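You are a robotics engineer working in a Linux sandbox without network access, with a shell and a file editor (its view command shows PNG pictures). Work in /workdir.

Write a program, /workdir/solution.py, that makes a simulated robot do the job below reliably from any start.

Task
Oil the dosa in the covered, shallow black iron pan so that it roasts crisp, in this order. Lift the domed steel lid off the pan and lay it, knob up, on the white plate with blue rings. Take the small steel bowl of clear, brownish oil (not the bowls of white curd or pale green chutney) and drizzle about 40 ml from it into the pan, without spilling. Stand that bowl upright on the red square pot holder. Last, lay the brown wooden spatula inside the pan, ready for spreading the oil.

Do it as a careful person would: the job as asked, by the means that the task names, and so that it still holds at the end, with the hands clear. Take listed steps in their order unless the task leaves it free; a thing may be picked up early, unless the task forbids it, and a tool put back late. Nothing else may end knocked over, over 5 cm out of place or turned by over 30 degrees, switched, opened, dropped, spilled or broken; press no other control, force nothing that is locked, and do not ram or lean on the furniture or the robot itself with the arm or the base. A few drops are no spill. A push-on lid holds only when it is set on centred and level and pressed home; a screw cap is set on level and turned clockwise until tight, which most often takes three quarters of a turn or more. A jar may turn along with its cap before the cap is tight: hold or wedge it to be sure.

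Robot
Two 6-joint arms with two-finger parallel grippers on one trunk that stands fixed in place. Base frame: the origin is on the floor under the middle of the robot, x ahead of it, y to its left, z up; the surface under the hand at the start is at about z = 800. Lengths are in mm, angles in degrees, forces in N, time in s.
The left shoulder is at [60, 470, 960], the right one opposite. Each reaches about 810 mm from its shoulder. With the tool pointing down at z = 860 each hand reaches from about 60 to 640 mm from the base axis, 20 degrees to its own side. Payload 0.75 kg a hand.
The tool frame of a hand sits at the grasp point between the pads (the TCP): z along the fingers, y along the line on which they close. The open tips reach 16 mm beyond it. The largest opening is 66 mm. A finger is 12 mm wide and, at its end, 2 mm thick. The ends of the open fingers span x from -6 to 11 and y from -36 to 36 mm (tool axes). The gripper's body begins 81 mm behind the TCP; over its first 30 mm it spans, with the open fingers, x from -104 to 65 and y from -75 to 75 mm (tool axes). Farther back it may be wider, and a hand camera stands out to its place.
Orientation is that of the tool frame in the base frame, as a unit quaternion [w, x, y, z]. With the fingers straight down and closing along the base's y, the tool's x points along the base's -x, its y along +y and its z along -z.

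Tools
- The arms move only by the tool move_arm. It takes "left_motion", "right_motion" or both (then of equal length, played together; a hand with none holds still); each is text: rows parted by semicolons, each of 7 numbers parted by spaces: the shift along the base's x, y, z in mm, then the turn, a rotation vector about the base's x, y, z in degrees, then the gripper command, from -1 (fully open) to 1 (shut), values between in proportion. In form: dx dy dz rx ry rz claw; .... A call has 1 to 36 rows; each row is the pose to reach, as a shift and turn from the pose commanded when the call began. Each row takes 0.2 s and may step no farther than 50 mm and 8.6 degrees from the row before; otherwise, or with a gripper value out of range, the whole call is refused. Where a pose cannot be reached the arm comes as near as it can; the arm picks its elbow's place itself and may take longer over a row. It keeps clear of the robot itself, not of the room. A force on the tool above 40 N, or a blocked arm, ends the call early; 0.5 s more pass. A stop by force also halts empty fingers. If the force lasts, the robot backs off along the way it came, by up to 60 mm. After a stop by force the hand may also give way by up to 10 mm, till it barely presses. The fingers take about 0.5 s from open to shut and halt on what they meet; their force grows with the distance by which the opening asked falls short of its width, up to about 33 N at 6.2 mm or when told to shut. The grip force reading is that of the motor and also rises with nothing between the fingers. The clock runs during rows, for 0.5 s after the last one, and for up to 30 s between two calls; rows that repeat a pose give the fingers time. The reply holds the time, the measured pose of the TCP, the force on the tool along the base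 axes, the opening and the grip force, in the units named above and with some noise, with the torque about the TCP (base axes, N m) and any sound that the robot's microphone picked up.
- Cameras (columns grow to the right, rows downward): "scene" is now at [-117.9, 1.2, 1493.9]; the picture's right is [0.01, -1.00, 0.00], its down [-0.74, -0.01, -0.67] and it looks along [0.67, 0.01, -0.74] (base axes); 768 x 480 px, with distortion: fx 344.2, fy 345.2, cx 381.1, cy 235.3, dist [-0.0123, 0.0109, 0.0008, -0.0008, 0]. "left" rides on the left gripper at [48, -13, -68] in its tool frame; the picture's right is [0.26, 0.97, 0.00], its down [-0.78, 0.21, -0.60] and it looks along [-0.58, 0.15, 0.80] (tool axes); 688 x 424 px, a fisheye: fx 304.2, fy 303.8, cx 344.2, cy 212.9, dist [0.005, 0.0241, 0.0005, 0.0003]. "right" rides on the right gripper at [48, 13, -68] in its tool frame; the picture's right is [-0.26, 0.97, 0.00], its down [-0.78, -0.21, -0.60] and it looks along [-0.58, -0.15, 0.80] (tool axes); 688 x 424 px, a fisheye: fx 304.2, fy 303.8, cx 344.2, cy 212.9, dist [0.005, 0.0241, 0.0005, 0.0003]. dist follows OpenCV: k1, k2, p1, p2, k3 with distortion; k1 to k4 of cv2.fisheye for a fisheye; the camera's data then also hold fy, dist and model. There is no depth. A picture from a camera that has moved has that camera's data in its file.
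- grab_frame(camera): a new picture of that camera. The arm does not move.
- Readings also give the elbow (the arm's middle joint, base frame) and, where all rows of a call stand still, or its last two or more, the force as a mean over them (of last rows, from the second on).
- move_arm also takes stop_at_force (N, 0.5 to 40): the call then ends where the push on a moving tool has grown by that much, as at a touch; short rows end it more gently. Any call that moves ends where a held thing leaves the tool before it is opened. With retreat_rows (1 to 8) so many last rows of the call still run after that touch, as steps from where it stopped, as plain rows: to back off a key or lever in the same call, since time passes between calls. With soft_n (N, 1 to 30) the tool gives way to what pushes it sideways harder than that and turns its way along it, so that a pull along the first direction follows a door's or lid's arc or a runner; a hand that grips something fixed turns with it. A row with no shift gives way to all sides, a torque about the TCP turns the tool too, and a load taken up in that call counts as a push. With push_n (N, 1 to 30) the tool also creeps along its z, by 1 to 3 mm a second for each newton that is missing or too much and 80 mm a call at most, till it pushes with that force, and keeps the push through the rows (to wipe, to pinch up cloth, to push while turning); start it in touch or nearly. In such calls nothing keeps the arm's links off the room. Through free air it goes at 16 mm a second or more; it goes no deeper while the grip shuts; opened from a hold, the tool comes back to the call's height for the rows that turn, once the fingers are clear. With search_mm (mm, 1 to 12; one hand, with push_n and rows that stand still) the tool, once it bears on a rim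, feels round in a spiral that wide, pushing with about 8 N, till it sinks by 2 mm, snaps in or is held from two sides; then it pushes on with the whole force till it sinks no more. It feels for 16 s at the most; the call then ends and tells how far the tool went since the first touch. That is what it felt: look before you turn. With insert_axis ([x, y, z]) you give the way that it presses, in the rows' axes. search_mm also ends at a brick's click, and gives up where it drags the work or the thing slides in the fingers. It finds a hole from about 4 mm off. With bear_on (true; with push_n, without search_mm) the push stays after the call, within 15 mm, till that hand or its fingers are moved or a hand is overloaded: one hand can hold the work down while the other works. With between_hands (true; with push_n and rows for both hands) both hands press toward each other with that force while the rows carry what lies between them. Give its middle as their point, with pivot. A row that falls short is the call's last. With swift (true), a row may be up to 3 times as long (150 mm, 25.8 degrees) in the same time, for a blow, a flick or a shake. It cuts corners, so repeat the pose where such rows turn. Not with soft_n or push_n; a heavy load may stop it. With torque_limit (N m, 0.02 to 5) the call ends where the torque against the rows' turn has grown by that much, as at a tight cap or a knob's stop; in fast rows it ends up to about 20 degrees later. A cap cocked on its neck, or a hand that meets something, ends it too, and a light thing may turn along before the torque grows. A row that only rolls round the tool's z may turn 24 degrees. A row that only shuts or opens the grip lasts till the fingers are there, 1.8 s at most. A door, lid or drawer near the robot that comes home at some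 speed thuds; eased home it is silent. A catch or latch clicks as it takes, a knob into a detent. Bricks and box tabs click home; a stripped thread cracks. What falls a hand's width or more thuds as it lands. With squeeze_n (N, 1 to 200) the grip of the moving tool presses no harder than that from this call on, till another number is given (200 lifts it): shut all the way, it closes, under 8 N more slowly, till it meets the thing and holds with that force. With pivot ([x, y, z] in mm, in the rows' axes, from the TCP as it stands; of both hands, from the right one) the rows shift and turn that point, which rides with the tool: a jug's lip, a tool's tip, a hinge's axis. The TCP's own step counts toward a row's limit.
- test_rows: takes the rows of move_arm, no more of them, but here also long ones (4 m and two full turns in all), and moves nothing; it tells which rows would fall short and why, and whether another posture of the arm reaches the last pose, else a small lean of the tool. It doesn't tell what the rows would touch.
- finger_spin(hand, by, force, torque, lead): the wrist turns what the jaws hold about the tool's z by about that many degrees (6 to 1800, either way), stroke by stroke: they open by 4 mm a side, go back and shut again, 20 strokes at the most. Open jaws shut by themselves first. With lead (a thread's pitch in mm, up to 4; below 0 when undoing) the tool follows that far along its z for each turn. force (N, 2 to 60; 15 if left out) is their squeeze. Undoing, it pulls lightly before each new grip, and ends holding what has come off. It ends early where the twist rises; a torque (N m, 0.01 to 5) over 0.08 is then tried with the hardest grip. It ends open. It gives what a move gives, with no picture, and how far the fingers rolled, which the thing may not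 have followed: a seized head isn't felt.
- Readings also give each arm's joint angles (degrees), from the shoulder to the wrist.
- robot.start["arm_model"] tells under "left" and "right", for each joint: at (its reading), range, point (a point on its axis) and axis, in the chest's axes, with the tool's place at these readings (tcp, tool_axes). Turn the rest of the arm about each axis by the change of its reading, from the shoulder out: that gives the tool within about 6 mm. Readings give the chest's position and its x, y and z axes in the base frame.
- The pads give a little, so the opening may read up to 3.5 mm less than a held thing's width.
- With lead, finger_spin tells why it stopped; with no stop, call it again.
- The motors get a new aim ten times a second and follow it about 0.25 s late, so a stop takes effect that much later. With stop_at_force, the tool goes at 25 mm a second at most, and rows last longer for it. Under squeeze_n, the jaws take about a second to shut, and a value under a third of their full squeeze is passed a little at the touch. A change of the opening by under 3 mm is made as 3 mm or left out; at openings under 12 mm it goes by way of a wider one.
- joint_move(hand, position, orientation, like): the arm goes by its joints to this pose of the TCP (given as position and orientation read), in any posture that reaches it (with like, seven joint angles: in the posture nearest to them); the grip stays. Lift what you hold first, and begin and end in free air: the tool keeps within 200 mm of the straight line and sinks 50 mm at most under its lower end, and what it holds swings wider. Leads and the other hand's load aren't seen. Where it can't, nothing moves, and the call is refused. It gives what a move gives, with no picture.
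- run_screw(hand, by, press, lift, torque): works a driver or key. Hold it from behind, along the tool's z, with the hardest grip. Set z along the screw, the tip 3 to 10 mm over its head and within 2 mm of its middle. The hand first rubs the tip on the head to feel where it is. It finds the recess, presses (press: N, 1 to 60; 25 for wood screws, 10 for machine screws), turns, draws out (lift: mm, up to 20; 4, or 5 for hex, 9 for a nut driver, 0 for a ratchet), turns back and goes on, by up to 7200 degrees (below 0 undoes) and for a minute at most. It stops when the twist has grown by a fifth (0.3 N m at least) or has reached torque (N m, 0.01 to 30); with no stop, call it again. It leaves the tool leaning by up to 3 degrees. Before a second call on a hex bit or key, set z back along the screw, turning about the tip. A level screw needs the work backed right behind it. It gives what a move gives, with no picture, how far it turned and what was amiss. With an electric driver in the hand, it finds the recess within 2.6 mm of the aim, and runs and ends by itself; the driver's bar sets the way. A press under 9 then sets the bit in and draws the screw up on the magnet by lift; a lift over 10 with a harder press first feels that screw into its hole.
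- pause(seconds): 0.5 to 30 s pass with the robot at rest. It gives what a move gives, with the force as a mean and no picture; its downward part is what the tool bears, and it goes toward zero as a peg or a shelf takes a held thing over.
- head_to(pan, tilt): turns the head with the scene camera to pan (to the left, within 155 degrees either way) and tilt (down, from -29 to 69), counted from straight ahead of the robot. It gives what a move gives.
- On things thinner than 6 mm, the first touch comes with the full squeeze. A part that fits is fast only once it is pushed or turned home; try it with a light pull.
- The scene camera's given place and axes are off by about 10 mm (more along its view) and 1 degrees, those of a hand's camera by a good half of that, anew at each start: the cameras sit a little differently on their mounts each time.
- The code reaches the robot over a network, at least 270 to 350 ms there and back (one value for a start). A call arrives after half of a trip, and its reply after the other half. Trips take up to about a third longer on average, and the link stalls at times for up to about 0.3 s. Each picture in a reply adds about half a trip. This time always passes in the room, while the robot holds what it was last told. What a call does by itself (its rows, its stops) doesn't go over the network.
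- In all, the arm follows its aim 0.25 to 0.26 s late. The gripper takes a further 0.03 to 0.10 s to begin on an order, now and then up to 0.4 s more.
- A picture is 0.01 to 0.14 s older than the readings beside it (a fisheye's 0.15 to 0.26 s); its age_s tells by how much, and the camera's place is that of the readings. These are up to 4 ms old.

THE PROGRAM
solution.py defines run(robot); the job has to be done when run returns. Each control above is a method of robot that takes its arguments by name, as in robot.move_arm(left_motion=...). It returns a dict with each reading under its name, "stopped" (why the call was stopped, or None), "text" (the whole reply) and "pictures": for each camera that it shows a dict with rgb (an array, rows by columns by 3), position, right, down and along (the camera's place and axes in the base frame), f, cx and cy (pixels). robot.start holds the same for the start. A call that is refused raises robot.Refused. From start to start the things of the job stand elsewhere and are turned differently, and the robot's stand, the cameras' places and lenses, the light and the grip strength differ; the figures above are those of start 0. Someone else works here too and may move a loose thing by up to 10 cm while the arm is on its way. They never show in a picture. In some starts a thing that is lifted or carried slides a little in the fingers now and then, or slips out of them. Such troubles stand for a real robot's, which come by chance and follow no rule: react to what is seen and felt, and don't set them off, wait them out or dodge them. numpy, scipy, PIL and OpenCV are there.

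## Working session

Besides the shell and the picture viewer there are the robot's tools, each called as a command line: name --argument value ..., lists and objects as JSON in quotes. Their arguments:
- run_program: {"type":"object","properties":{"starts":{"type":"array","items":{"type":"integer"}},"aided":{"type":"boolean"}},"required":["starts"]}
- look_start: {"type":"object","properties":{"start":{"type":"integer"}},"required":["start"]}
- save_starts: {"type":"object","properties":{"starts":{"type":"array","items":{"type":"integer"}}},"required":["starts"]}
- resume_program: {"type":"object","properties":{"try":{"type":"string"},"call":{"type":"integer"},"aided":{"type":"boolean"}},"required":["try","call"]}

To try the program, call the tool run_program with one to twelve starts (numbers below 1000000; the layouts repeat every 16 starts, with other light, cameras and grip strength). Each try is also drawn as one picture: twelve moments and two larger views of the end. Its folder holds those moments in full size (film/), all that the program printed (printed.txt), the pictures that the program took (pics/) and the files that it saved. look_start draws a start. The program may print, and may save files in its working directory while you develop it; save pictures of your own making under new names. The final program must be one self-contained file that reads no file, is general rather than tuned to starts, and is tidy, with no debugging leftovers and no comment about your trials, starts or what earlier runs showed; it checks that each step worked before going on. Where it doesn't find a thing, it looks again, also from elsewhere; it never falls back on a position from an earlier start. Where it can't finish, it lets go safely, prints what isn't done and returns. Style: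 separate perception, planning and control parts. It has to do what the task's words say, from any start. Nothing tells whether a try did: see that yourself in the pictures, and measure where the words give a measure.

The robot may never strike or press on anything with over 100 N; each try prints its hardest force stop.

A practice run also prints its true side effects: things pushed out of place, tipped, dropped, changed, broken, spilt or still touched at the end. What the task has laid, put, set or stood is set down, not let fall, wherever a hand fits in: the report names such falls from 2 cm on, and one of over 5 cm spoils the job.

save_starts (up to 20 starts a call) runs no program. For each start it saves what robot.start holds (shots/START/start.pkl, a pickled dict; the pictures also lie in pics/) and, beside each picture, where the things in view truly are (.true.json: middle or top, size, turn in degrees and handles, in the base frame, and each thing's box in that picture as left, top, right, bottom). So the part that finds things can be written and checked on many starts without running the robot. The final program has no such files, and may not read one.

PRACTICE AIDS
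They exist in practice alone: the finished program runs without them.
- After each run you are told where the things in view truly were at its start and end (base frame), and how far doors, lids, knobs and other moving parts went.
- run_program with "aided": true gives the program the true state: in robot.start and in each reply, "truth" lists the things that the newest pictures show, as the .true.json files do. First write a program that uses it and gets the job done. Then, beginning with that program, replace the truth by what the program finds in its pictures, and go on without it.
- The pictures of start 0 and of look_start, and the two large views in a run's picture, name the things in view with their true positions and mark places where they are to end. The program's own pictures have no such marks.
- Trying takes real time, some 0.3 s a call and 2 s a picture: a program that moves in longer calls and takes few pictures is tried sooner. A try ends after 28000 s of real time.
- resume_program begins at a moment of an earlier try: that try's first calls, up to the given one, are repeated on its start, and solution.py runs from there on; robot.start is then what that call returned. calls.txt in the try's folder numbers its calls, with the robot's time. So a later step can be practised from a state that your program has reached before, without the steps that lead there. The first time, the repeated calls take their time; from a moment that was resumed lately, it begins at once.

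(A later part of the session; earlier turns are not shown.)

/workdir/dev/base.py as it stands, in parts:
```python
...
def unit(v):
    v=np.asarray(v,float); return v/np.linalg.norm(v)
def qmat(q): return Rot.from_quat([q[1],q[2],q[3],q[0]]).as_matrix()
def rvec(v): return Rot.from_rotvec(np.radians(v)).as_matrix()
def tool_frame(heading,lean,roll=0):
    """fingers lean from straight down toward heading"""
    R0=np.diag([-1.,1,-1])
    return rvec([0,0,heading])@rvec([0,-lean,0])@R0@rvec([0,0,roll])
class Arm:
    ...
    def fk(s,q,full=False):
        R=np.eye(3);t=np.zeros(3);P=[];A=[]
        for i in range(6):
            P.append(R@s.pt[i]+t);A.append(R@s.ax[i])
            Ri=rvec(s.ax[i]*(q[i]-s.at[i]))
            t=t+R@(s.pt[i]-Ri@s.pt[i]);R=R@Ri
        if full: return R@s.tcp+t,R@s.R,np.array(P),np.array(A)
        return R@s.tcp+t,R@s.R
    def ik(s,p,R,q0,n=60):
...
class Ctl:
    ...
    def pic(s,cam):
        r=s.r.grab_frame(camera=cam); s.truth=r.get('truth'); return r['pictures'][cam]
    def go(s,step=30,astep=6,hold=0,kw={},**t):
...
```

run_program --starts '[3]' --aided true

```text
start 3: the program ran to its end; ended at 58 s after 42 calls; force stops 0; side effects: none; picture: runs/003_start3/film.png
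truly, at the start (base frame, mm): steel pan lid middle [400.0, 0.0, 852.0], turned -90.0 degrees; dinner plate middle [380.0, 320.0, 812.0], turned -90.0 degrees; steel oil bowl middle [688.0, -166.0, 831.0], turned -90.0 degrees; iron dosa pan middle [400.0, 0.0, 813.0], turned -90.0 degrees; pot holder middle [429.0, -301.0, 806.0], turned -88.0 degrees; wooden spatula middle [266.0, -354.0, 807.0], turned -74.0 degrees; oil spoon middle [565.0, -200.0, 807.0], turned 82.0 degrees; right burner knob middle [588.0, 26.0, 881.0], turned to 0.0 degrees (shut 0.0, open 170.0); middle burner knob middle [588.0, 257.0, 881.0], turned to 0.0 degrees (shut 0.0, open 170.0); lid middle [722.0, -263.0, 940.0], turned -72.0 degrees; lid middle [685.0, -395.0, 957.0], turned 180.0 degrees
truly, at the end (base frame, mm): steel pan lid middle [384.0, 322.0, 851.0], turned -65.0 degrees; dinner plate middle [380.0, 320.0, 812.0], turned -90.0 degrees; steel oil bowl middle [688.0, -166.0, 831.0], turned -90.0 degrees; iron dosa pan middle [400.0, 0.0, 813.0], turned -90.0 degrees; pot holder middle [429.0, -301.0, 806.0], turned -88.0 degrees; wooden spatula middle [266.0, -354.0, 807.0], turned -74.0 degrees; ragi dosa middle [400.0, 0.0, 805.0], its own corners [[370.0, 92.0, 805.0], [304.0, -12.0, 805.0], [412.0, -94.0, 805.0], [496.0, 2.0, 805.0]], 100% lying open; middle burner knob middle [588.0, 257.0, 881.0], turned to 0.0 degrees (shut 0.0, open 170.0); right burner knob middle [588.0, 26.0, 881.0], turned to 0.0 degrees (shut 0.0, open 170.0); iron turner middle [260.0, 491.0, 804.0], turned -90.0 degrees; left burner knob middle [588.0, 483.0, 881.0], turned to 0.0 degrees (shut 0.0, open 170.0); oil spoon middle [565.0, -200.0, 807.0], turned 82.0 degrees; lid middle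 [722.0, -263.0, 940.0], turned -72.0 degrees; oil jar middle [722.0, -263.0, 874.0], turned -72.0 degrees; low pan support middle [778.0, 27.0, 925.0], turned -45.0 degrees; burner head middle [778.0, 27.0, 913.0], turned -90.0 degrees
truly, parts that move: right burner knob turns from 0 (shut) to 170 (open) degrees: 0 at the start, 0 to 0 on the way, 0 at the end; middle burner knob turns from 0 (shut) to 170 (open) degrees: 0 at the start, 0 to 0 on the way, 0 at the end; left burner knob turns from 0 (shut) to 170 (open) degrees: 0 at the start, 0 to 0 on the way, 0 at the end; spice rack drawer slides from 0 (shut) to 70 (open) mm: 0 at the start, 0 to 0 on the way, 0 at the end
 813.0], 'size': [351.0, 251.0, 26.0], 'yaw': -90.0, 'tilt': 0, 'foot_top_z': [800.0, 826.0]}, {'name': 'pot holder', 'centre': [429.0, -301.0, 806.0], 'size': [142.0, 161.0, 12.0], 'yaw': -88.0, 'tilt': 0, 'foot_top_z': [800.0, 812.0]}, {'name': 'wooden spatula', 'centre': [266.0, -354.0, 807.0], 'size': [227.0, 39.0, 15.0], 'yaw': -74.0, 'tilt': 0, 'foot_top_z': [800.0, 815.0]}, {'name': 'ragi dosa', 'centre': [400.0, 0.0, 805.0], 'corners': [[482.0, -52.0, 805.0], [463.0, 81.0, 808.0], [331.0, 66.0, 805.0], [340.0, -77.0, 805.0]], 'top_z': 808.0, 'own_corners': [[370.0, 92.0, 805.0], [304.0, -12.0, 805.0], [412.0, -94.0, 805.0], [496.0, 2.0, 805.0]], 'lies_open': 1.0}, {'name': 'middle burner knob', 'centre': [588.0, 257.0, 881.0], 'handles': [[576.0, 257.0, 886.0]], 'moves': 'turns', 'axis': [-0.91, 0.0, 0.42], 'pivot': [599.0, 257.0, 876.0], 'now': 0.0, 'shut_open': [0.0, 170.0]}, {'name': 'iron turner', 'centre': [260.0, 491.0, 804.0], 'size': [332.0, 74.0, 7.0], 'yaw': -90.0, 'tilt': 0, 'foot_top_z': [800.0, 807.0]}, {'name': 'right burner knob', 'centre': [588.0, 26.0, 881.0], 'handles':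 [[576.0, 26.0, 886.0]], 'moves': 'turns', 'axis': [-0.91, 0.0, 0.42], 'pivot': [599.0, 26.0, 876.0], 'now': 0.0, 'shut_open': [0.0, 170.0]}, {'name': 'left burner knob', 'centre': [588.0, 483.0, 881.0], 'handles': [[576.0, 483.0, 886.0]], 'moves': 'turns', 'axis': [-0.91, 0.0, 0.42], 'pivot': [599.0, 483.0, 876.0], 'now': 0.0, 'shut_open': [0.0, 170.0]}, {'name': 'oil spoon', 'centre': [565.0, -200.0, 807.0], 'size': [140.0, 29.0, 14.0], 'yaw': 82.0, 'tilt': 0, 'foot_top_z': [800.0, 814.0], 'handles': [[562.0, -219.0, 807.0]]}, {'name': 'lid', 'centre': [722.0, -263.0, 940.0], 'size': [70.0, 70.0, 25.0], 'yaw': -72.0, 'tilt': 0, 'foot_top_z': [927.0, 952.0]}, {'name': 'oil jar', 'centre': [722.0, -263.0, 874.0], 'size': [94.0, 94.0, 149.0], 'yaw': -72.0, 'tilt': 0, 'foot_top_z': [800.0, 949.0]}, {'name': 'low pan support', 'centre': [778.0, 27.0, 925.0], 'size': [205.0, 205.0, 31.0], 'yaw': -45.0, 'tilt': 0, 'foot_top_z': [910.0, 941.0]}, {'name': 'burner head', 'centre': [778.0, 27.0, 913.0], 'size': [70.0, 67.0, 16.0], 'yaw': -90.0, 'tilt': 0, 'foot_top_z': [905.0, 921.0]}]
go left t 56.2 [380 320 870] err [-2.6  1.4  7.4] [-1.1  0.3 -0.6] F [-3.1, 0.1, 4.9] w 65.9 0.1 q [24.2, -0.9, 0.0, 131.8, 3.0, 29.1, -3.6] None
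go left t 57.9 [380 320 980] err [-4.2  2.  -5.1] [-0.4  2.  -0.6] F [1.4, -0.9, -8.0] w 65.9 0.0 q [24.2, -10.5, 0.0, 120.3, 2.0, 52.0, -2.1] None
```

```bash
cd /workdir; grep '^go' runs/003_start3/printed.txt; ls runs/003_start3/pics/*.png | xargs -n1 basename | tr '\n' ' '
cat > dev/mont.py <<'EOF'
import sys,cv2,numpy as np,glob,os
# mont.py out cols scale dir names...
out,cols,sc,d=sys.argv[1],int(sys.argv[2]),float(sys.argv[3]),sys.argv[4]
ims=[]
for n in sys.argv[5:]:
    for f in sorted(glob.glob(os.path.join(d,n+'*.png'))):
        im=cv2.imread(f)
        im=cv2.resize(im,(int(688*sc),int(424*sc)),interpolation=cv2.INTER_AREA if sc<1 else cv2.INTER_CUBIC)
        cv2.putText(im,os.path.basename(f)[:-4],(3,14),0,0.5,(0,255,255),1)
        ims.append(im)
while len(ims)%cols: ims.append(ims[0]*0)
cv2.imwrite(out,np.vstack([np.hstack(ims[i:i+cols]) for i in range(0,len(ims),cols)]))
EOF
python3 dev/mont.py dev/a.png 2 1 runs/003_start3/pics 004 006 008 010 011 014
```

```text
go left t 2.3 [ 250  330 1080] err [ 2.3 -1.5  3.2] [-0.5  0.8 -0. ] F [8.6, -5.6, 4.6] w 65.9 0.1 q [35.6, -22.3, 0.0, 108.0, 0.9, 94.8, 5.6] None
go right t 2.3 [ 300 -330 1080] err [3.4 3.  0.6] [0.5 0.7 0. ] F [10.3, 7.7, 5.1] w 65.9 0.1 q [29.9, -14.2, 0.0, 101.4, 0.8, 93.2, -0.1] None
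go right t 5.8 [ 598. -206. 1032.] err [-2.4 -0.6 -2. ] [0.5 0.8 0.4] F [-25.8, -11.9, -10.5] w 65.9 0.0 q [26.0, 39.7, 0.0, 37.7, 0.5, 83.2, 0.6] None
go right t 7.7 [ 638. -186.  962.] err [-2.6 -2.3 -2.5] [0.2 1.3 0.3] F [-26.1, -13.6, -5.5] w 65.9 0.1 q [26.0, 47.3, 0.0, 38.4, 0.5, 70.5, 0.7] None
go right t 9.4 [ 648. -186.  912.] err [ -4.5   0.2 -27. ] [-0.7  2.8  0.3] F [26.4, 13.5, -1.8] w 65.9 0.1 q [25.9, 44.7, 0.0, 60.2, 0.2, 43.1, 0.6] None
go right t 11.5 [ 628. -196.  922.] err [ -2.5   0.  -22.8] [-0.9  2.6  0.8] F [17.2, 10.0, -5.9] w 65.9 0.1 q [25.8, 33.3, 0.0, 88.2, 0.5, 6.3, -0.3] None
go right t 15.5 [ 380 -120 1000] err [ 0.2 -2.3 -1.5] [-0.2 -0.5  0. ] F [-11.7, -13.3, -7.7] w 65.9 0.1 q [47.5, 23.1, 0.0, 69.6, -0.4, 87.1, 47.5] None
go right t 19.3 [ 380 -120 1000] err [-1.9 -1.2  1.1] [-0.1  1.5 -0.5] F [-14.7, -15.4, -7.7] w 65.9 0.0 q [47.2, 23.9, 0.0, 67.8, 1.1, 89.4, -42.4] None
go left t 19.3 [ 300  200 1050] err [-2.1  1.2  7.5] [-0.3  0.3 -1.1] F [0.2, -0.9, 6.0] w 65.9 0.0 q [30.7, -21.7, 0.0, 126.3, 48.5, 47.1, -70.4] None
go right t 23.8 [ 380 -120 1000] err [ 0.6  0.  -6.2] [0.  0.7 0.2] F [11.2, 11.4, 5.2] w 65.9 0.0 q [47.3, 24.1, 0.0, 69.0, 0.6, 87.5, 32.0] None
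go right t 26.8 [ 300 -330 1080] err [3.  1.6 1.2] [0.5 0.8 0.1] F [12.1, 6.4, 5.3] w 65.9 0.0 q [29.7, -14.3, 0.0, 101.3, 0.8, 93.6, -0.4] None
go left t 29.3 [380.  20. 990.] err [-0.3  3.6 -0.5] [-0.5  0.9 -0.3] F [-11.1, 15.0, -6.0] w 65.9 0.2 q [54.4, 29.1, 0.0, 62.8, 0.0, 73.2, 4.2] None
go left t 31.2 [400.   0. 920.] err [-1.5  0.4  5.7] [-0.4  1.1 -0.4] F [0.1, -1.5, 5.6] w 65.9 0.1 q [54.4, 34.3, 0.0, 67.3, -0.5, 58.8, 4.3] None
go left t 33.6 [340.  70. 915.] err [ 0.5  2.7 -9.9] [ 1.1  1.4 -0.4] F [6.8, -11.6, -5.1] w 65.9 0.0 q [56.3, 11.6, 0.0, 118.0, -26.8, 8.2, 31.1] None
go left t 35.9 [400.   0. 920.] err [-4.1  3.7 -0.7] [-0.4  0.7 -0.4] F [-10.5, 14.1, -2.0] w 65.9 0.1 q [54.4, 33.6, 0.0, 69.9, -0.6, 56.7, 4.4] None
go left t 37.7 [400.   0. 875.] err [-2.3  2.6  4.1] [-0.7  0.6 -0.4] F [1.3, -3.5, 5.2] w 65.9 0.1 q [54.3, 36.2, 0.0, 73.3, -0.6, 50.5, 4.4] None
go left t 40.2 [400.   0. 875.] err [-4.3  1.2  2.6] [-0.7  0.7 -0.5] F [1.3, -4.5, 8.7] w 30.4 32.9 q [54.5, 36.3, 0.0, 73.4, -0.6, 50.3, 4.3] None
go left t 42.7 [400.   0. 960.] err [ -4.    4.2 -29.9] [ 2.   2.7 -0.4] F [-0.3, -1.9, -9.8] w 30.4 32.5 q [54.4, 35.0, 0.0, 64.6, -0.5, 63.6, 4.2] None
go left t 46.7 [380 320 960] err [-2.2 -0.5 -4.1] [-0.1  1.7 -0.5] F [12.7, -6.0, -0.6] w 30.4 33.2 q [24.8, -8.7, 0.0, 122.3, 1.3, 47.9, -1.4] None
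go right t 50.8 [360 -60 960] err [ 1.1 -1.2  0.1] [ 0.5  0.8 -0.6] F [-13.6, -17.8, -7.0] w 65.9 0.0 q [53.3, 31.9, 0.0, 62.7, 0.9, 85.6, -1.3] None
go left t 53.9 [380 320 870] err [-2.5  1.6  7.9] [-0.9  0.1 -0.5] F [-0.3, -0.9, 6.3] w 30.4 32.7 q [24.3, -1.0, 0.0, 131.7, 2.5, 29.3, -3.1] None
go left t 56.2 [380 320 870] err [-2.6  1.4  7.4] [-1.1  0.3 -0.6] F [-3.1, 0.1, 4.9] w 65.9 0.1 q [24.2, -0.9, 0.0, 131.8, 3.0, 29.1, -3.6] None
go left t 57.9 [380 320 980] err [-4.2  2.  -5.1] [-0.4  2.  -0.6] F [1.4, -0.9, -8.0] w 65.9 0.0 q [24.2, -10.5, 0.0, 120.3, 2.0, 52.0, -2.1] None
000_left.png 000_right.png 000_scene.png 002_scene.png 004_right.png 007_right.png 009_right.png 011_right.png 012_scene.png 016_left.png 017_scene.png 019_left.png 023_left.png 025_left.png 028_left.png 031_left.png 034_left.png 036_left.png 037_scene.png 039_left.png 040_scene.png 042_right.png 045_left.png 048_left.png 
```

View /workdir/dev/a.png

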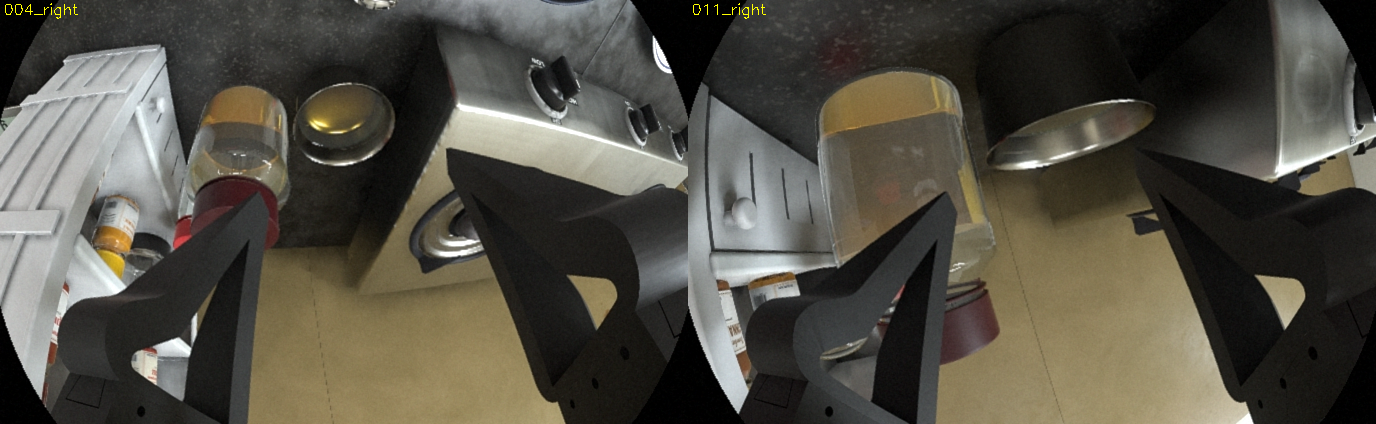

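```bash
cd /workdir; python3 dev/mont.py dev/a.png 2 1 runs/003_start3/pics 007 009 016 019 042 039;  python3 dev/mont.py dev/b.png 2 1 runs/003_start3/pics 023 025 028 031 034 048
```

```text
(no output)
```

View /workdir/dev/a.png

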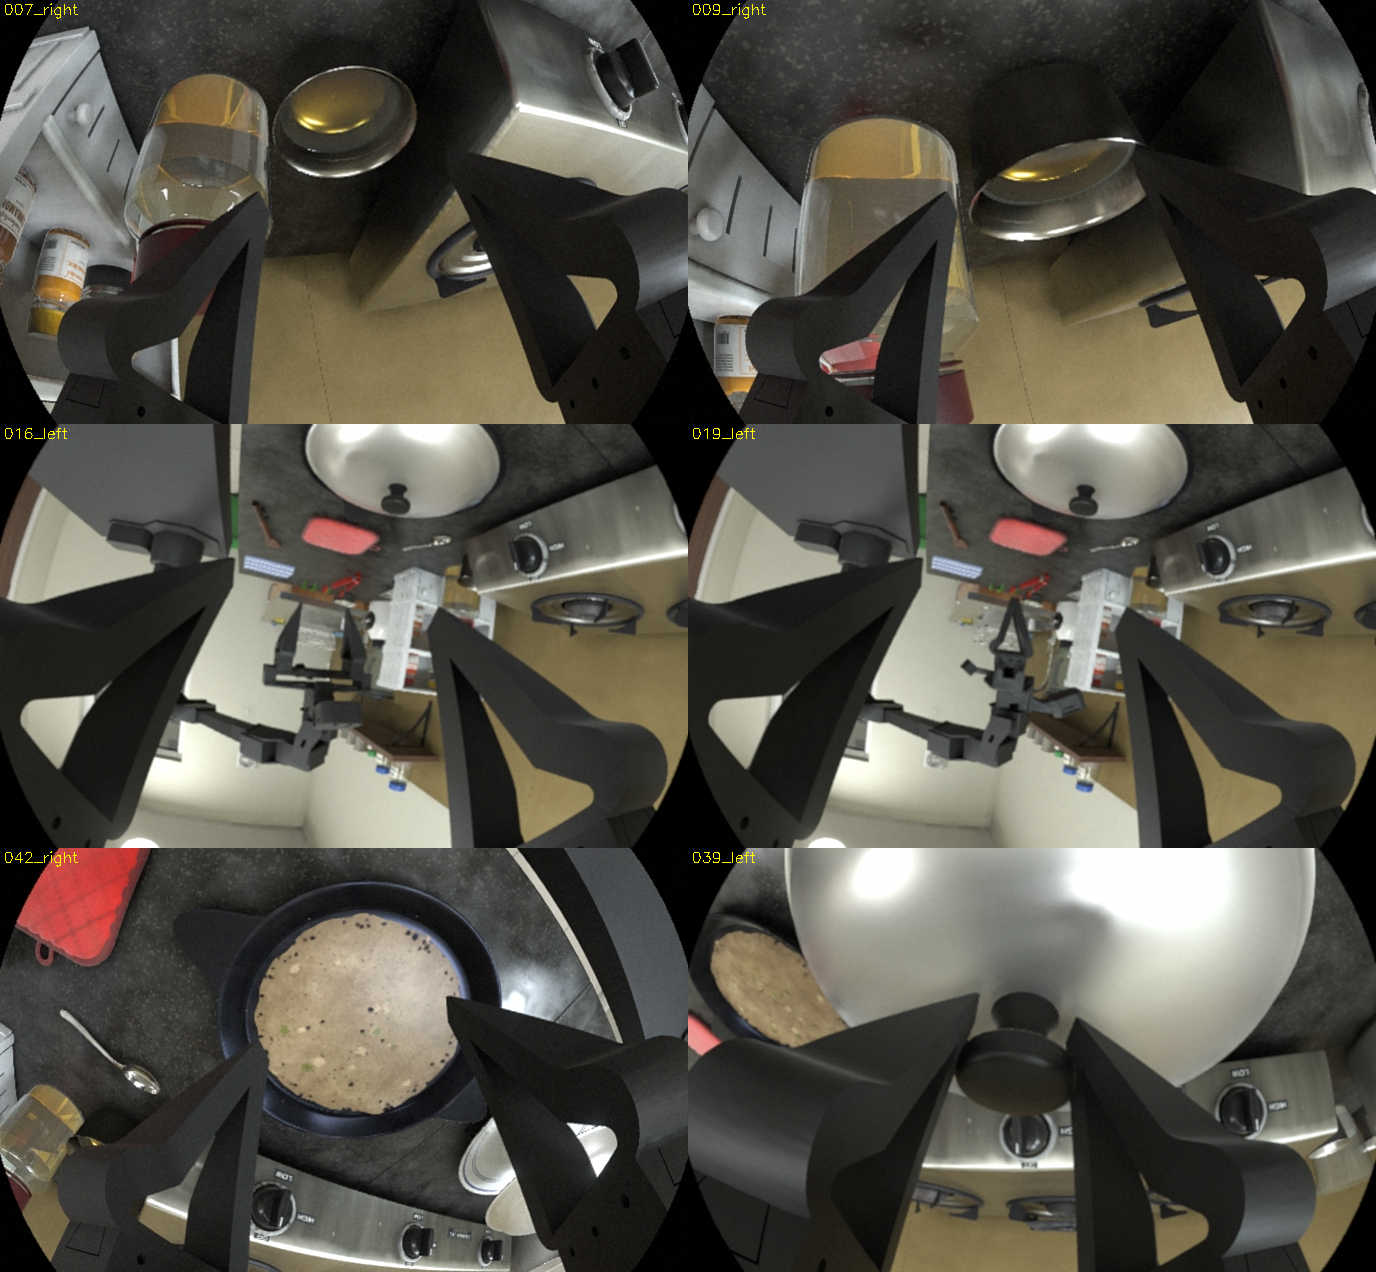

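View /workdir/dev/b.png

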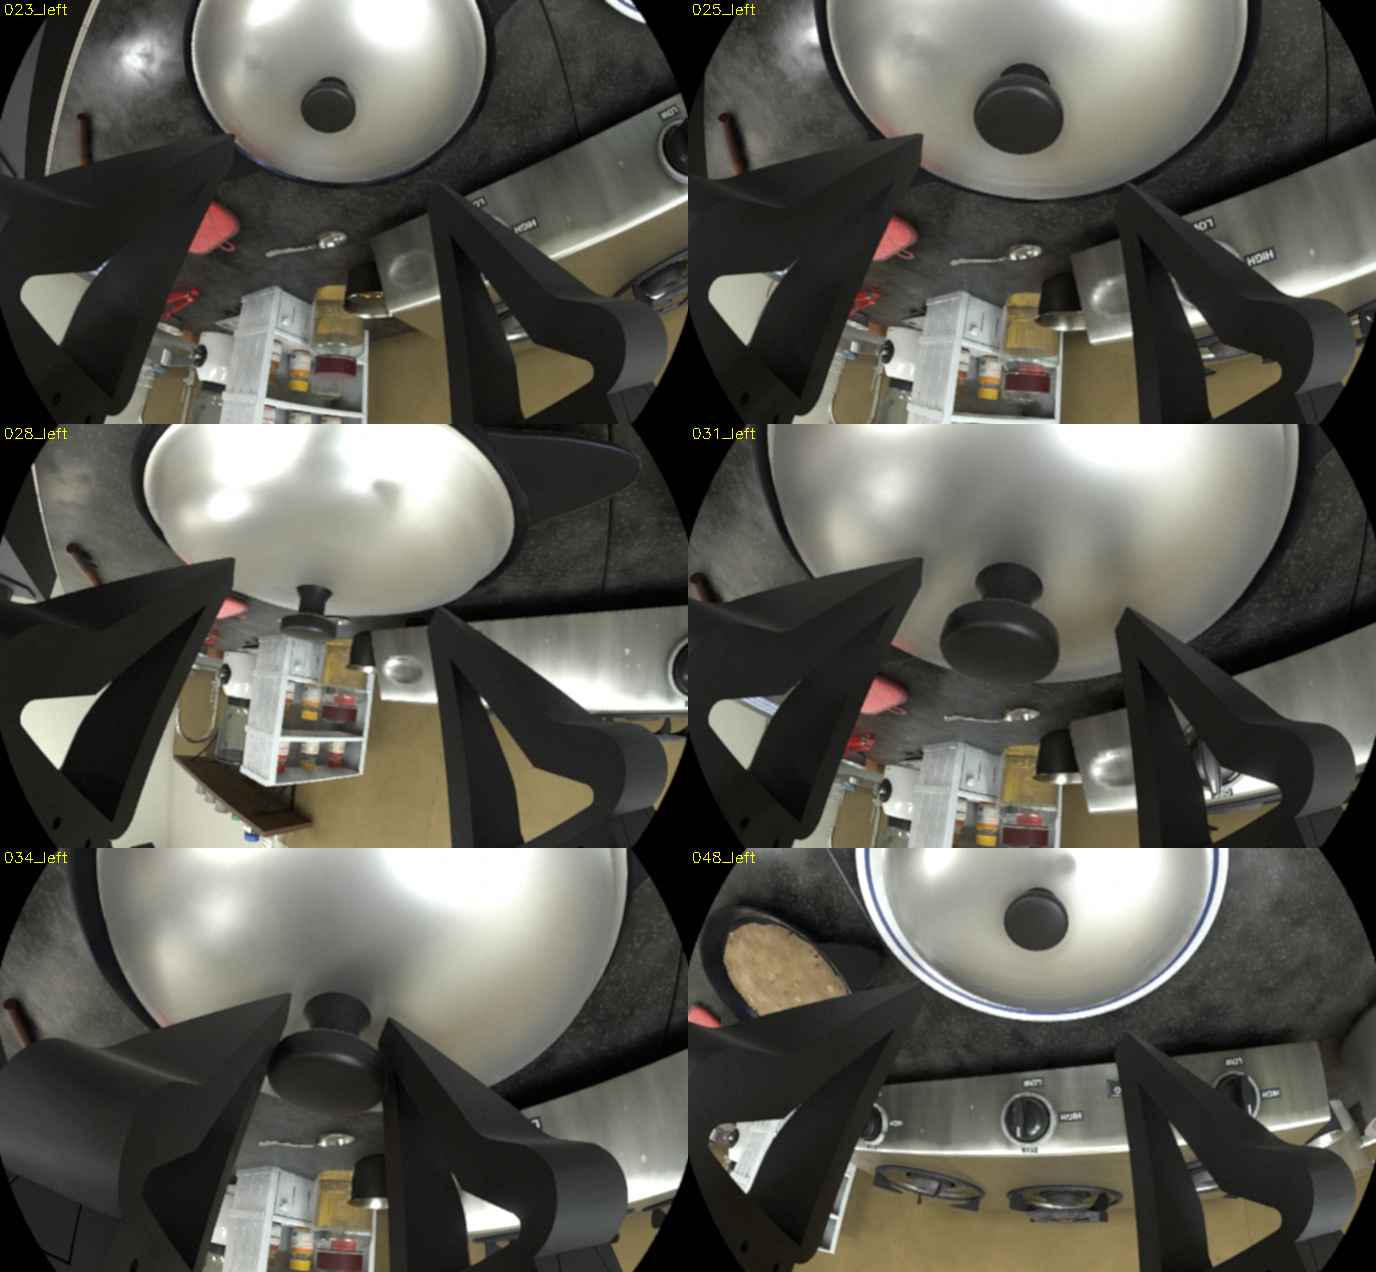

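```bash
cd /workdir; cat > dev/t_hyst.py <<'EOF'
import sys,pickle,re; sys.path.insert(0,'dev')
from base import *
np.set_printoptions(precision=1,suppress=True,linewidth=200)
d=pickle.load(open('shots/3/start.pkl','rb'))
A={h:Arm(d,h) for h in ['left','right']}
prev={h:A[h].at for h in A}
for l in open('runs/003_start3/printed.txt'):
    if not l.startswith('go'): continue
    h=l.split()[1]
    b=[np.array([float(x) for x in re.split('[ ,]+',s.strip())]) for s in re.findall(r'\[([^\]]*)\]',l)]
    p,ep,er,F,q=b; q=q[[0,1,3,4,5,6]]
    pm,Rm=A[h].fk(q)
    Rc=rvec(-er)@Rm
    qc,e=A[h].ik(p,Rc,q)
    print(h[0],'fkerr',pm-(p+ep),'move',qc-prev[h],'read-cmd',q-qc,F)
    prev[h]=qc
EOF
python3 dev/t_hyst.py
```

```text
l fkerr [-0.1  0.  -0.3] move [-23.7 -37.7  43.1  -0.1  -5.9 -53.7] read-cmd [-0.8  0.8 -1.2  0.9  0.7 -0.7] [ 8.6 -5.6  4.6]
r fkerr [-0.   0.3 -0.3] move [-20.3 -24.5  18.3   0.1   5.6 -50.2] read-cmd [-0.3  1.1 -1.1  0.8  0.3 -0.3] [10.3  7.7  5.1]
r fkerr [-0.2 -0.2 -0.3] move [ -3.9  55.6 -66.2  -0.5  -9.3   0.9] read-cmd [-0.3 -0.6  1.5  1.  -0.3 -0.5] [-25.8 -11.9 -10.5]
r fkerr [-0.4  0.7 -0.2] move [  0.    7.    1.9   0.  -13.9   0.2] read-cmd [-0.3 -0.   0.3  1.   0.8 -0.6] [-26.1 -13.6  -5.5]
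r fkerr [ 0.2 -0.1 -0.3] move [ -0.4  -5.   22.1  -0.3 -27.1   0. ] read-cmd [-0.   2.3 -0.1  1.   0.5 -0.7] [26.4 13.5 -1.8]
r fkerr [-0.1 -0.3 -0.4] move [  0.1 -11.1  28.2  -9.6 -37.1   9.6] read-cmd [ -0.3   2.   -0.3  10.9   0.9 -11.2] [17.2 10.  -5.9]
r fkerr [0.3 0.  0.1] move [ 21.5  -7.7 -19.8  10.5  82.4  36.6] read-cmd [-0.  -0.4  0.9 -0.5 -0.7  0. ] [-11.7 -13.3  -7.7]
r fkerr [-0.4  0.2  0.4] move [ -0.    0.   -0.1  -0.    0.1 -90.1] read-cmd [-0.3  0.3 -0.8  1.   1.5  0.2] [-14.7 -15.4  -7.7]
l fkerr [ 0.  -0.  -0.4] move [ -4.9   1.7  18.1  48.4 -49.3 -76.5] read-cmd [-0.7 -0.4 -1.   0.1  2.4 -0.2] [ 0.2 -0.9  6. ]
r fkerr [-0.5  0.1 -0.3] move [ 0.   0.1 -0.1  0.   0.2 75. ] read-cmd [-0.2  0.5  0.5  0.5 -0.5 -0.4] [11.2 11.4  5.2]
r fkerr [-0.3  0.2  0.1] move [-17.3 -38.9  33.9  -0.1   5.  -32.2] read-cmd [-0.6  0.9 -1.1  0.8  0.6 -0.6] [12.1  6.4  5.3]
l fkerr [-0.  -0.1  0.6] move [ 23.6  51.1 -65.5 -49.7  28.7  75.4] read-cmd [-0.6 -0.6  1.   1.3 -0.3 -1. ] [-11.1  15.   -6. ]
l fkerr [-0.2 -0.4  0. ] move [ -0.3   4.8   6.2  -0.8 -16.    0.2] read-cmd [-0.3 -0.3 -0.7  1.6  1.3 -1.1] [ 0.1 -1.5  5.6]
l fkerr [-0.2  0.2 -0.1] move [  2.3 -24.   50.  -34.3 -49.3  35.6] read-cmd [ -0.7   1.   -0.1   9.6   0.  -10. ] [  6.8 -11.6  -5.1]
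l fkerr [ 0.2 -0.2 -0.4] move [ -2.4  24.  -50.1  34.7  49.4 -35.7] read-cmd [-0.2 -1.   1.9  1.1 -0.9 -0.9] [-10.5  14.1  -2. ]
l fkerr [-0.1  0.3 -0.1] move [ 0.   2.8  4.  -0.3 -6.7  0.4] read-cmd [-0.4 -1.2  1.3  1.4 -0.4 -1.3] [ 1.3 -3.5  5.2]
l fkerr [0.3 0.5 0.1] move [ 0.  -0.   0.1 -0.1 -0.1 -0.2] read-cmd [-0.2 -1.   1.4  1.5 -0.5 -1.2] [ 1.3 -4.5  8.7]
l fkerr [-0.4 -0.4  0.2] move [ 0.  -4.3 -9.1  0.2 13.2 -0.4] read-cmd [-0.3  2.   1.6  1.3 -0.4 -0.9] [-0.3 -1.9 -9.8]
l fkerr [ 0.1 -0.1  0.1] move [-29.5 -42.5  59.7   1.7 -17.2  -5. ] read-cmd [-0.4  0.8 -0.3  1.4  1.1 -1.5] [12.7 -6.  -0.6]
r fkerr [-0.5  0.  -0.8] move [ 23.5  47.2 -39.9  -0.   -7.3  -1.5] read-cmd [-0.5 -0.1  0.3  0.9 -0.1  0. ] [-13.6 -17.8  -7. ]
l fkerr [-0.2  0.5 -0.2] move [ -0.   10.2   8.7   0.  -18.7   0. ] read-cmd [-0.8 -1.7  0.3  2.6  1.2 -3.2] [-0.3 -0.9  6.3]
l fkerr [-0.3  0.5 -0.5] move [ 0.1 -0.   0.1 -0.2 -0.2  0.3] read-cmd [-1.  -1.6  0.3  3.3  1.1 -4. ] [-3.1  0.1  4.9]
l fkerr [-0.2  0.1 -0.4] move [ -0.  -11.6 -11.5   0.2  23.1  -0.1] read-cmd [-0.9  0.4  0.4  2.1  0.9 -2.4] [ 1.4 -0.9 -8. ]
```

```bash
cd /workdir; cat >> dev/base.py <<'EOF'
class Cam:
    def __init__(s,p):
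        s.rgb=p['rgb']; s.pos=np.array(p['position'],float)
        u,_,vt=np.linalg.svd(np.array([p['right'],p['down'],p['along']],float)); s.R=(u@vt).T
        s.f=np.array([p['f'],p.get('fy',p['f'])]); s.c=np.array([p['cx'],p['cy']]); s.k=np.array(p['dist'],float); s.fish=p['model']=='fisheye'
    def proj_c(s,P):
        x,y,z=P[...,0],P[...,1],P[...,2];k=s.k
        if s.fish:
            r=np.hypot(x,y)+1e-9;t=np.arctan2(r,z);t2=t*t
            g=t*(1+t2*(k[0]+t2*(k[1]+t2*(k[2]+t2*k[3]))))/r
            u,v=x*g,y*g
        else:
            z=np.maximum(z,1e-3);a,b=x/z,y/z;r2=a*a+b*b;g=1+r2*(k[0]+r2*(k[1]+r2*k[4]))
            u=a*g+2*k[2]*a*b+k[3]*(r2+2*a*a);v=b*g+k[2]*(r2+2*b*b)+2*k[3]*a*b
        return np.stack([u,v],-1)*s.f+s.c
    def proj(s,P): return s.proj_c((np.asarray(P,float)-s.pos)@s.R)
    def ray_c(s,uv):
        uv=np.asarray(uv,float);K=np.array([[s.f[0],0,s.c[0]],[0,s.f[1],s.c[1]],[0,0,1]])
        if s.fish:
            m=(uv-s.c)/s.f;td=np.linalg.norm(m,axis=-1)+1e-9;t=td.copy();k=s.k
            for _ in range(12): t2=t*t;t=0.5*t+0.5*td/(1+t2*(k[0]+t2*(k[1]+t2*(k[2]+t2*k[3]))))
            return np.concatenate([m*(np.sin(t)/td)[...,None],np.cos(t)[...,None]],-1)
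        m=cv2.undistortPoints(uv.reshape(-1,1,2),K,s.k).reshape(uv.shape)
        d=np.concatenate([m,np.ones(m.shape[:-1]+(1,))],-1);return d/np.linalg.norm(d,axis=-1,keepdims=True)
    def ray(s,uv): return s.ray_c(uv)@s.R.T
    def on_plane(s,uv,z):
        d=s.ray(uv);return s.pos+d*((z-s.pos[2])/d[...,2])[...,None]
def circle(c,r,n=(0,0,1),N=90):
    n=unit(n);a=unit(np.cross(n,[0.3,1,0.01]));b=np.cross(n,a);t=np.linspace(0,2*np.pi,N,endpoint=False)[:,None]
    return np.asarray(c,float)+r*(np.cos(t)*a+np.sin(t)*b)
EOF
cat > dev/io_.py <<'EOF'
import sys,json,pickle,glob,os; sys.path.insert(0,'/workdir/dev')
import numpy as np,cv2
np.set_printoptions(precision=1,suppress=True,linewidth=200)
def loadp(path):
    p=json.load(open(path+'.json')); p['rgb']=cv2.imread(path+'.png')[...,::-1].copy(); return p
def zoom(rgb,box,s,gain=1.0,gamma=1.0):
    x0,y0,x1,y1=box
    im=cv2.resize(rgb[y0:y1,x0:x1,::-1],None,fx=s,fy=s,interpolation=cv2.INTER_CUBIC)
    return np.clip((im/255.)**gamma*255*gain,0,255).astype(np.uint8).copy()
def dots(im,uv,box,s,col=(0,255,0),r=1):
    for u,v in np.reshape(uv,(-1,2)):
        if np.isfinite(u) and abs(u)<1e4 and abs(v)<1e4: cv2.circle(im,(int((u-box[0]+.5)*s),int((v-box[1]+.5)*s)),r,col,-1)
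def grid(ims,cols):
    h=max(i.shape[0] for i in ims);w=max(i.shape[1] for i in ims)
    ims=[cv2.copyMakeBorder(i,0,h-i.shape[0],0,w-i.shape[1],0) for i in ims]
    while len(ims)%cols: ims.append(ims[0]*0)
    return np.vstack([np.hstack(ims[i:i+cols]) for i in range(0,len(ims),cols)])
EOF
cat > dev/t1.py <<'EOF'
from io_ import *
from base import *
ims=[]
for n,box in [('004_right',(250,30,450,200)),('007_right',(250,30,450,200)),('009_right',(265,90,465,260)),('011_right',(280,10,480,180))]:
    c=Cam(loadp('runs/003_start3/pics/'+n)); im=zoom(c.rgb,box,3.5,gamma=0.6)
    dots(im,c.proj(circle([688,-166,861],47)),box,3.5)
    ims.append(im)
cv2.imwrite('dev/a.png',grid(ims,2))
EOF
python3 dev/t1.py
```

```text
(no output)
```

View /workdir/dev/a.png

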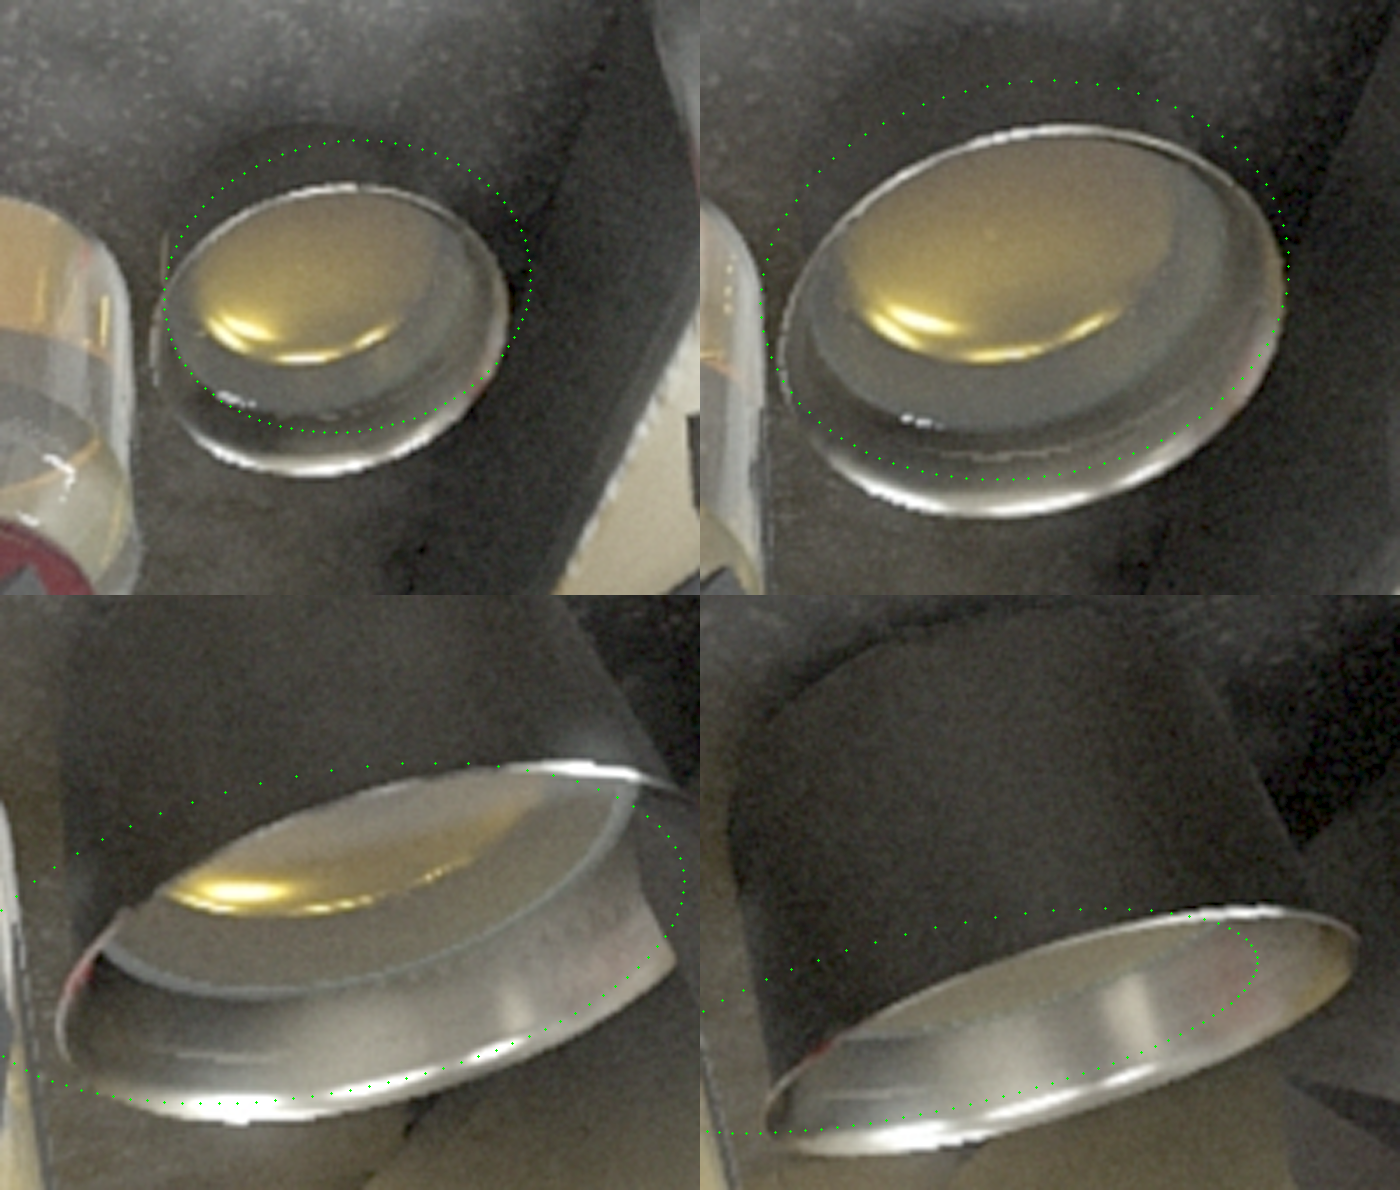

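```bash
cd /workdir; cat > dev/t2.py <<'EOF'
from io_ import *
from base import *
ims=[]
for s in [0,1,2,3,5,8]:
    d=pickle.load(open(f'shots/{s}/start.pkl','rb'))
    h='right'
    c=Cam(d['pictures'][h]); p=np.array(d[h+'_position']);R=qmat(d[h+'_orientation'])
    print(R.T@(c.pos-p),(R.T@c.R).T.round(3).tolist(),c.f,c.c,c.k)
    box=(180,70,560,260)
    im=zoom(c.rgb,box,1.8,gamma=0.6)
    P=np.array([[x,y,16] for x in (-6,6) for y in (-33,33)]+[[0,0,0]])
    dots(im,c.proj(p+P@R.T),box,1.8,r=2)
    ims.append(im)
cv2.imwrite('dev/a.png',grid(ims,2))
EOF
python3 dev/t2.py
```

```text
[ 47.4  11.4 -67.9] [[-0.255, 0.967, -0.0], [-0.775, -0.204, -0.598], [-0.578, -0.152, 0.801]] [304.2 303.8] [344.2 212.9] [0. 0. 0. 0.]
[ 46.9  13.4 -68. ] [[-0.256, 0.967, 0.002], [-0.776, -0.204, -0.597], [-0.577, -0.155, 0.802]] [304.2 303.8] [344.2 212.9] [0. 0. 0. 0.]
[ 48.2  12.1 -68. ] [[-0.256, 0.967, -0.003], [-0.774, -0.207, -0.598], [-0.579, -0.151, 0.801]] [304.2 303.8] [344.2 212.9] [0. 0. 0. 0.]
[ 48.2  12.2 -67.6] [[-0.257, 0.967, 0.0], [-0.775, -0.205, -0.597], [-0.577, -0.154, 0.802]] [304.2 303.8] [344.2 212.9] [0. 0. 0. 0.]
[ 48.1  12.1 -68.2] [[-0.255, 0.967, 0.0], [-0.777, -0.204, -0.596], [-0.576, -0.152, 0.803]] [304.2 303.8] [344.2 212.9] [0. 0. 0. 0.]
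[ 47.2  12.  -68. ] [[-0.256, 0.967, 0.001], [-0.777, -0.205, -0.596], [-0.575, -0.154, 0.803]] [304.2 303.8] [344.2 212.9] [0. 0. 0. 0.]
```

View /workdir/dev/a.png

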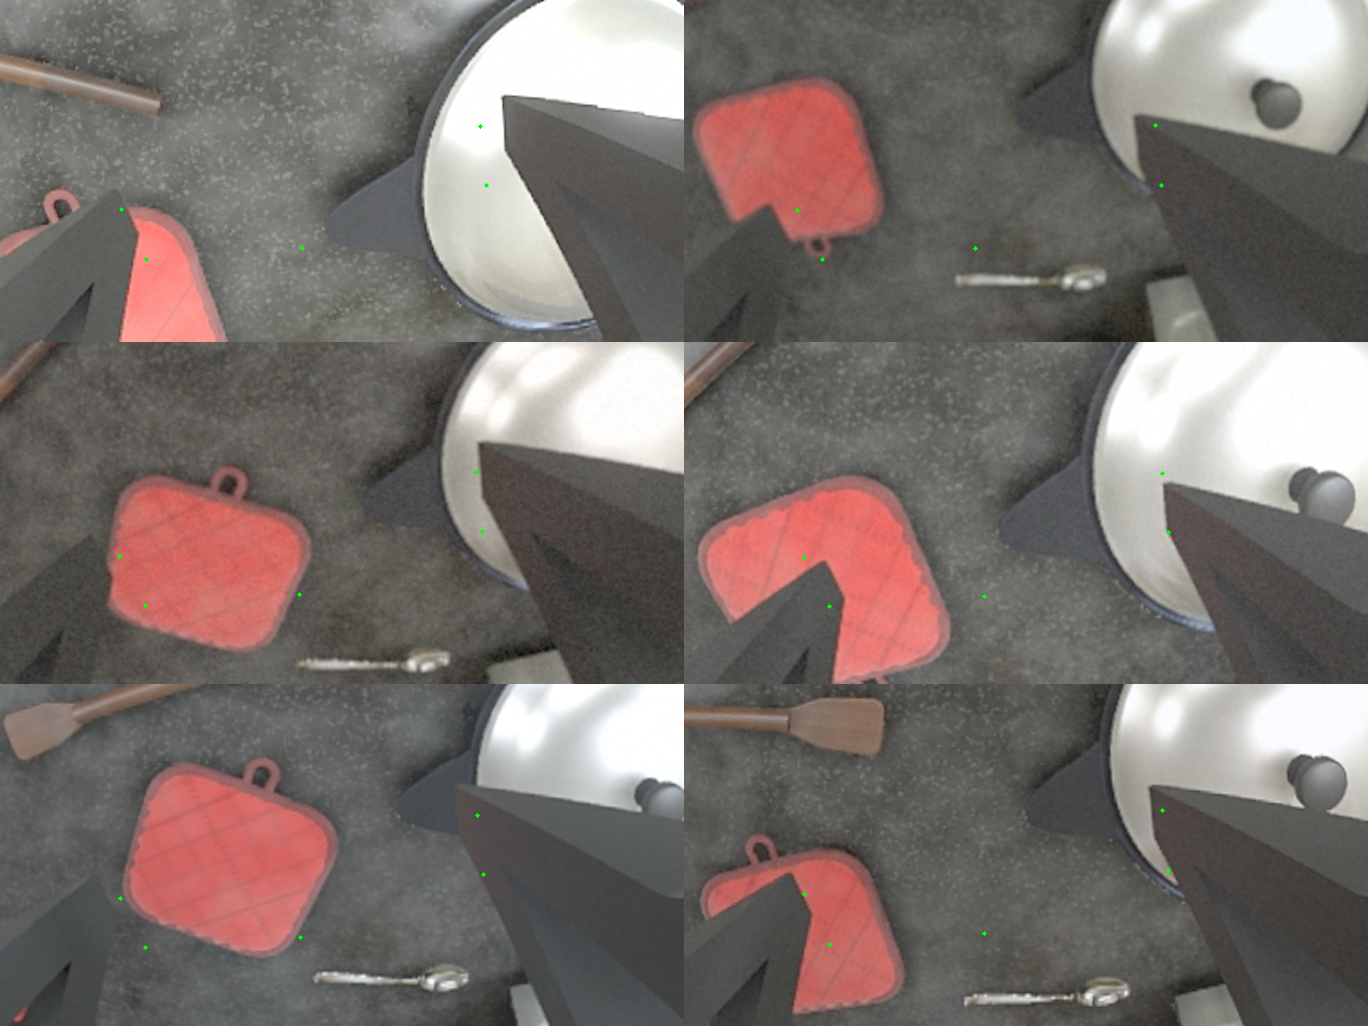

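```bash
cd /workdir; cat > dev/e2.py <<'EOF'
def run(robot):
    c=Ctl(robot)
    for h in c.cmd: c.cmd[h]=(np.array(c.cmd[h][0]),tool_frame(0,0))
    T={o['name']:o for o in robot.start['truth']}
    lid=np.array(T['steel pan lid']['centre'])
    bowl=np.r_[lid[:2]+[288,-166],862]
    c.go(left=([300,250,1100],tool_frame(-30,0)),right=([300,-250,1100],tool_frame(30,0)))
    L=([480,280,1180],tool_frame(-10,65));R=([480,-200,1180],tool_frame(25,65))
    c.go(left=L,right=R)
    for g in (-1,-0.4,0.3,1):
        c.go(hold=4,left=(*L,g),right=(*R,g))
        c.pic('left');c.pic('right')
    c.go(hold=4,left=(*L,-1),right=(*R,-1))
EOF
cat dev/base.py dev/e2.py > solution.py
```

```text
(no output)
```

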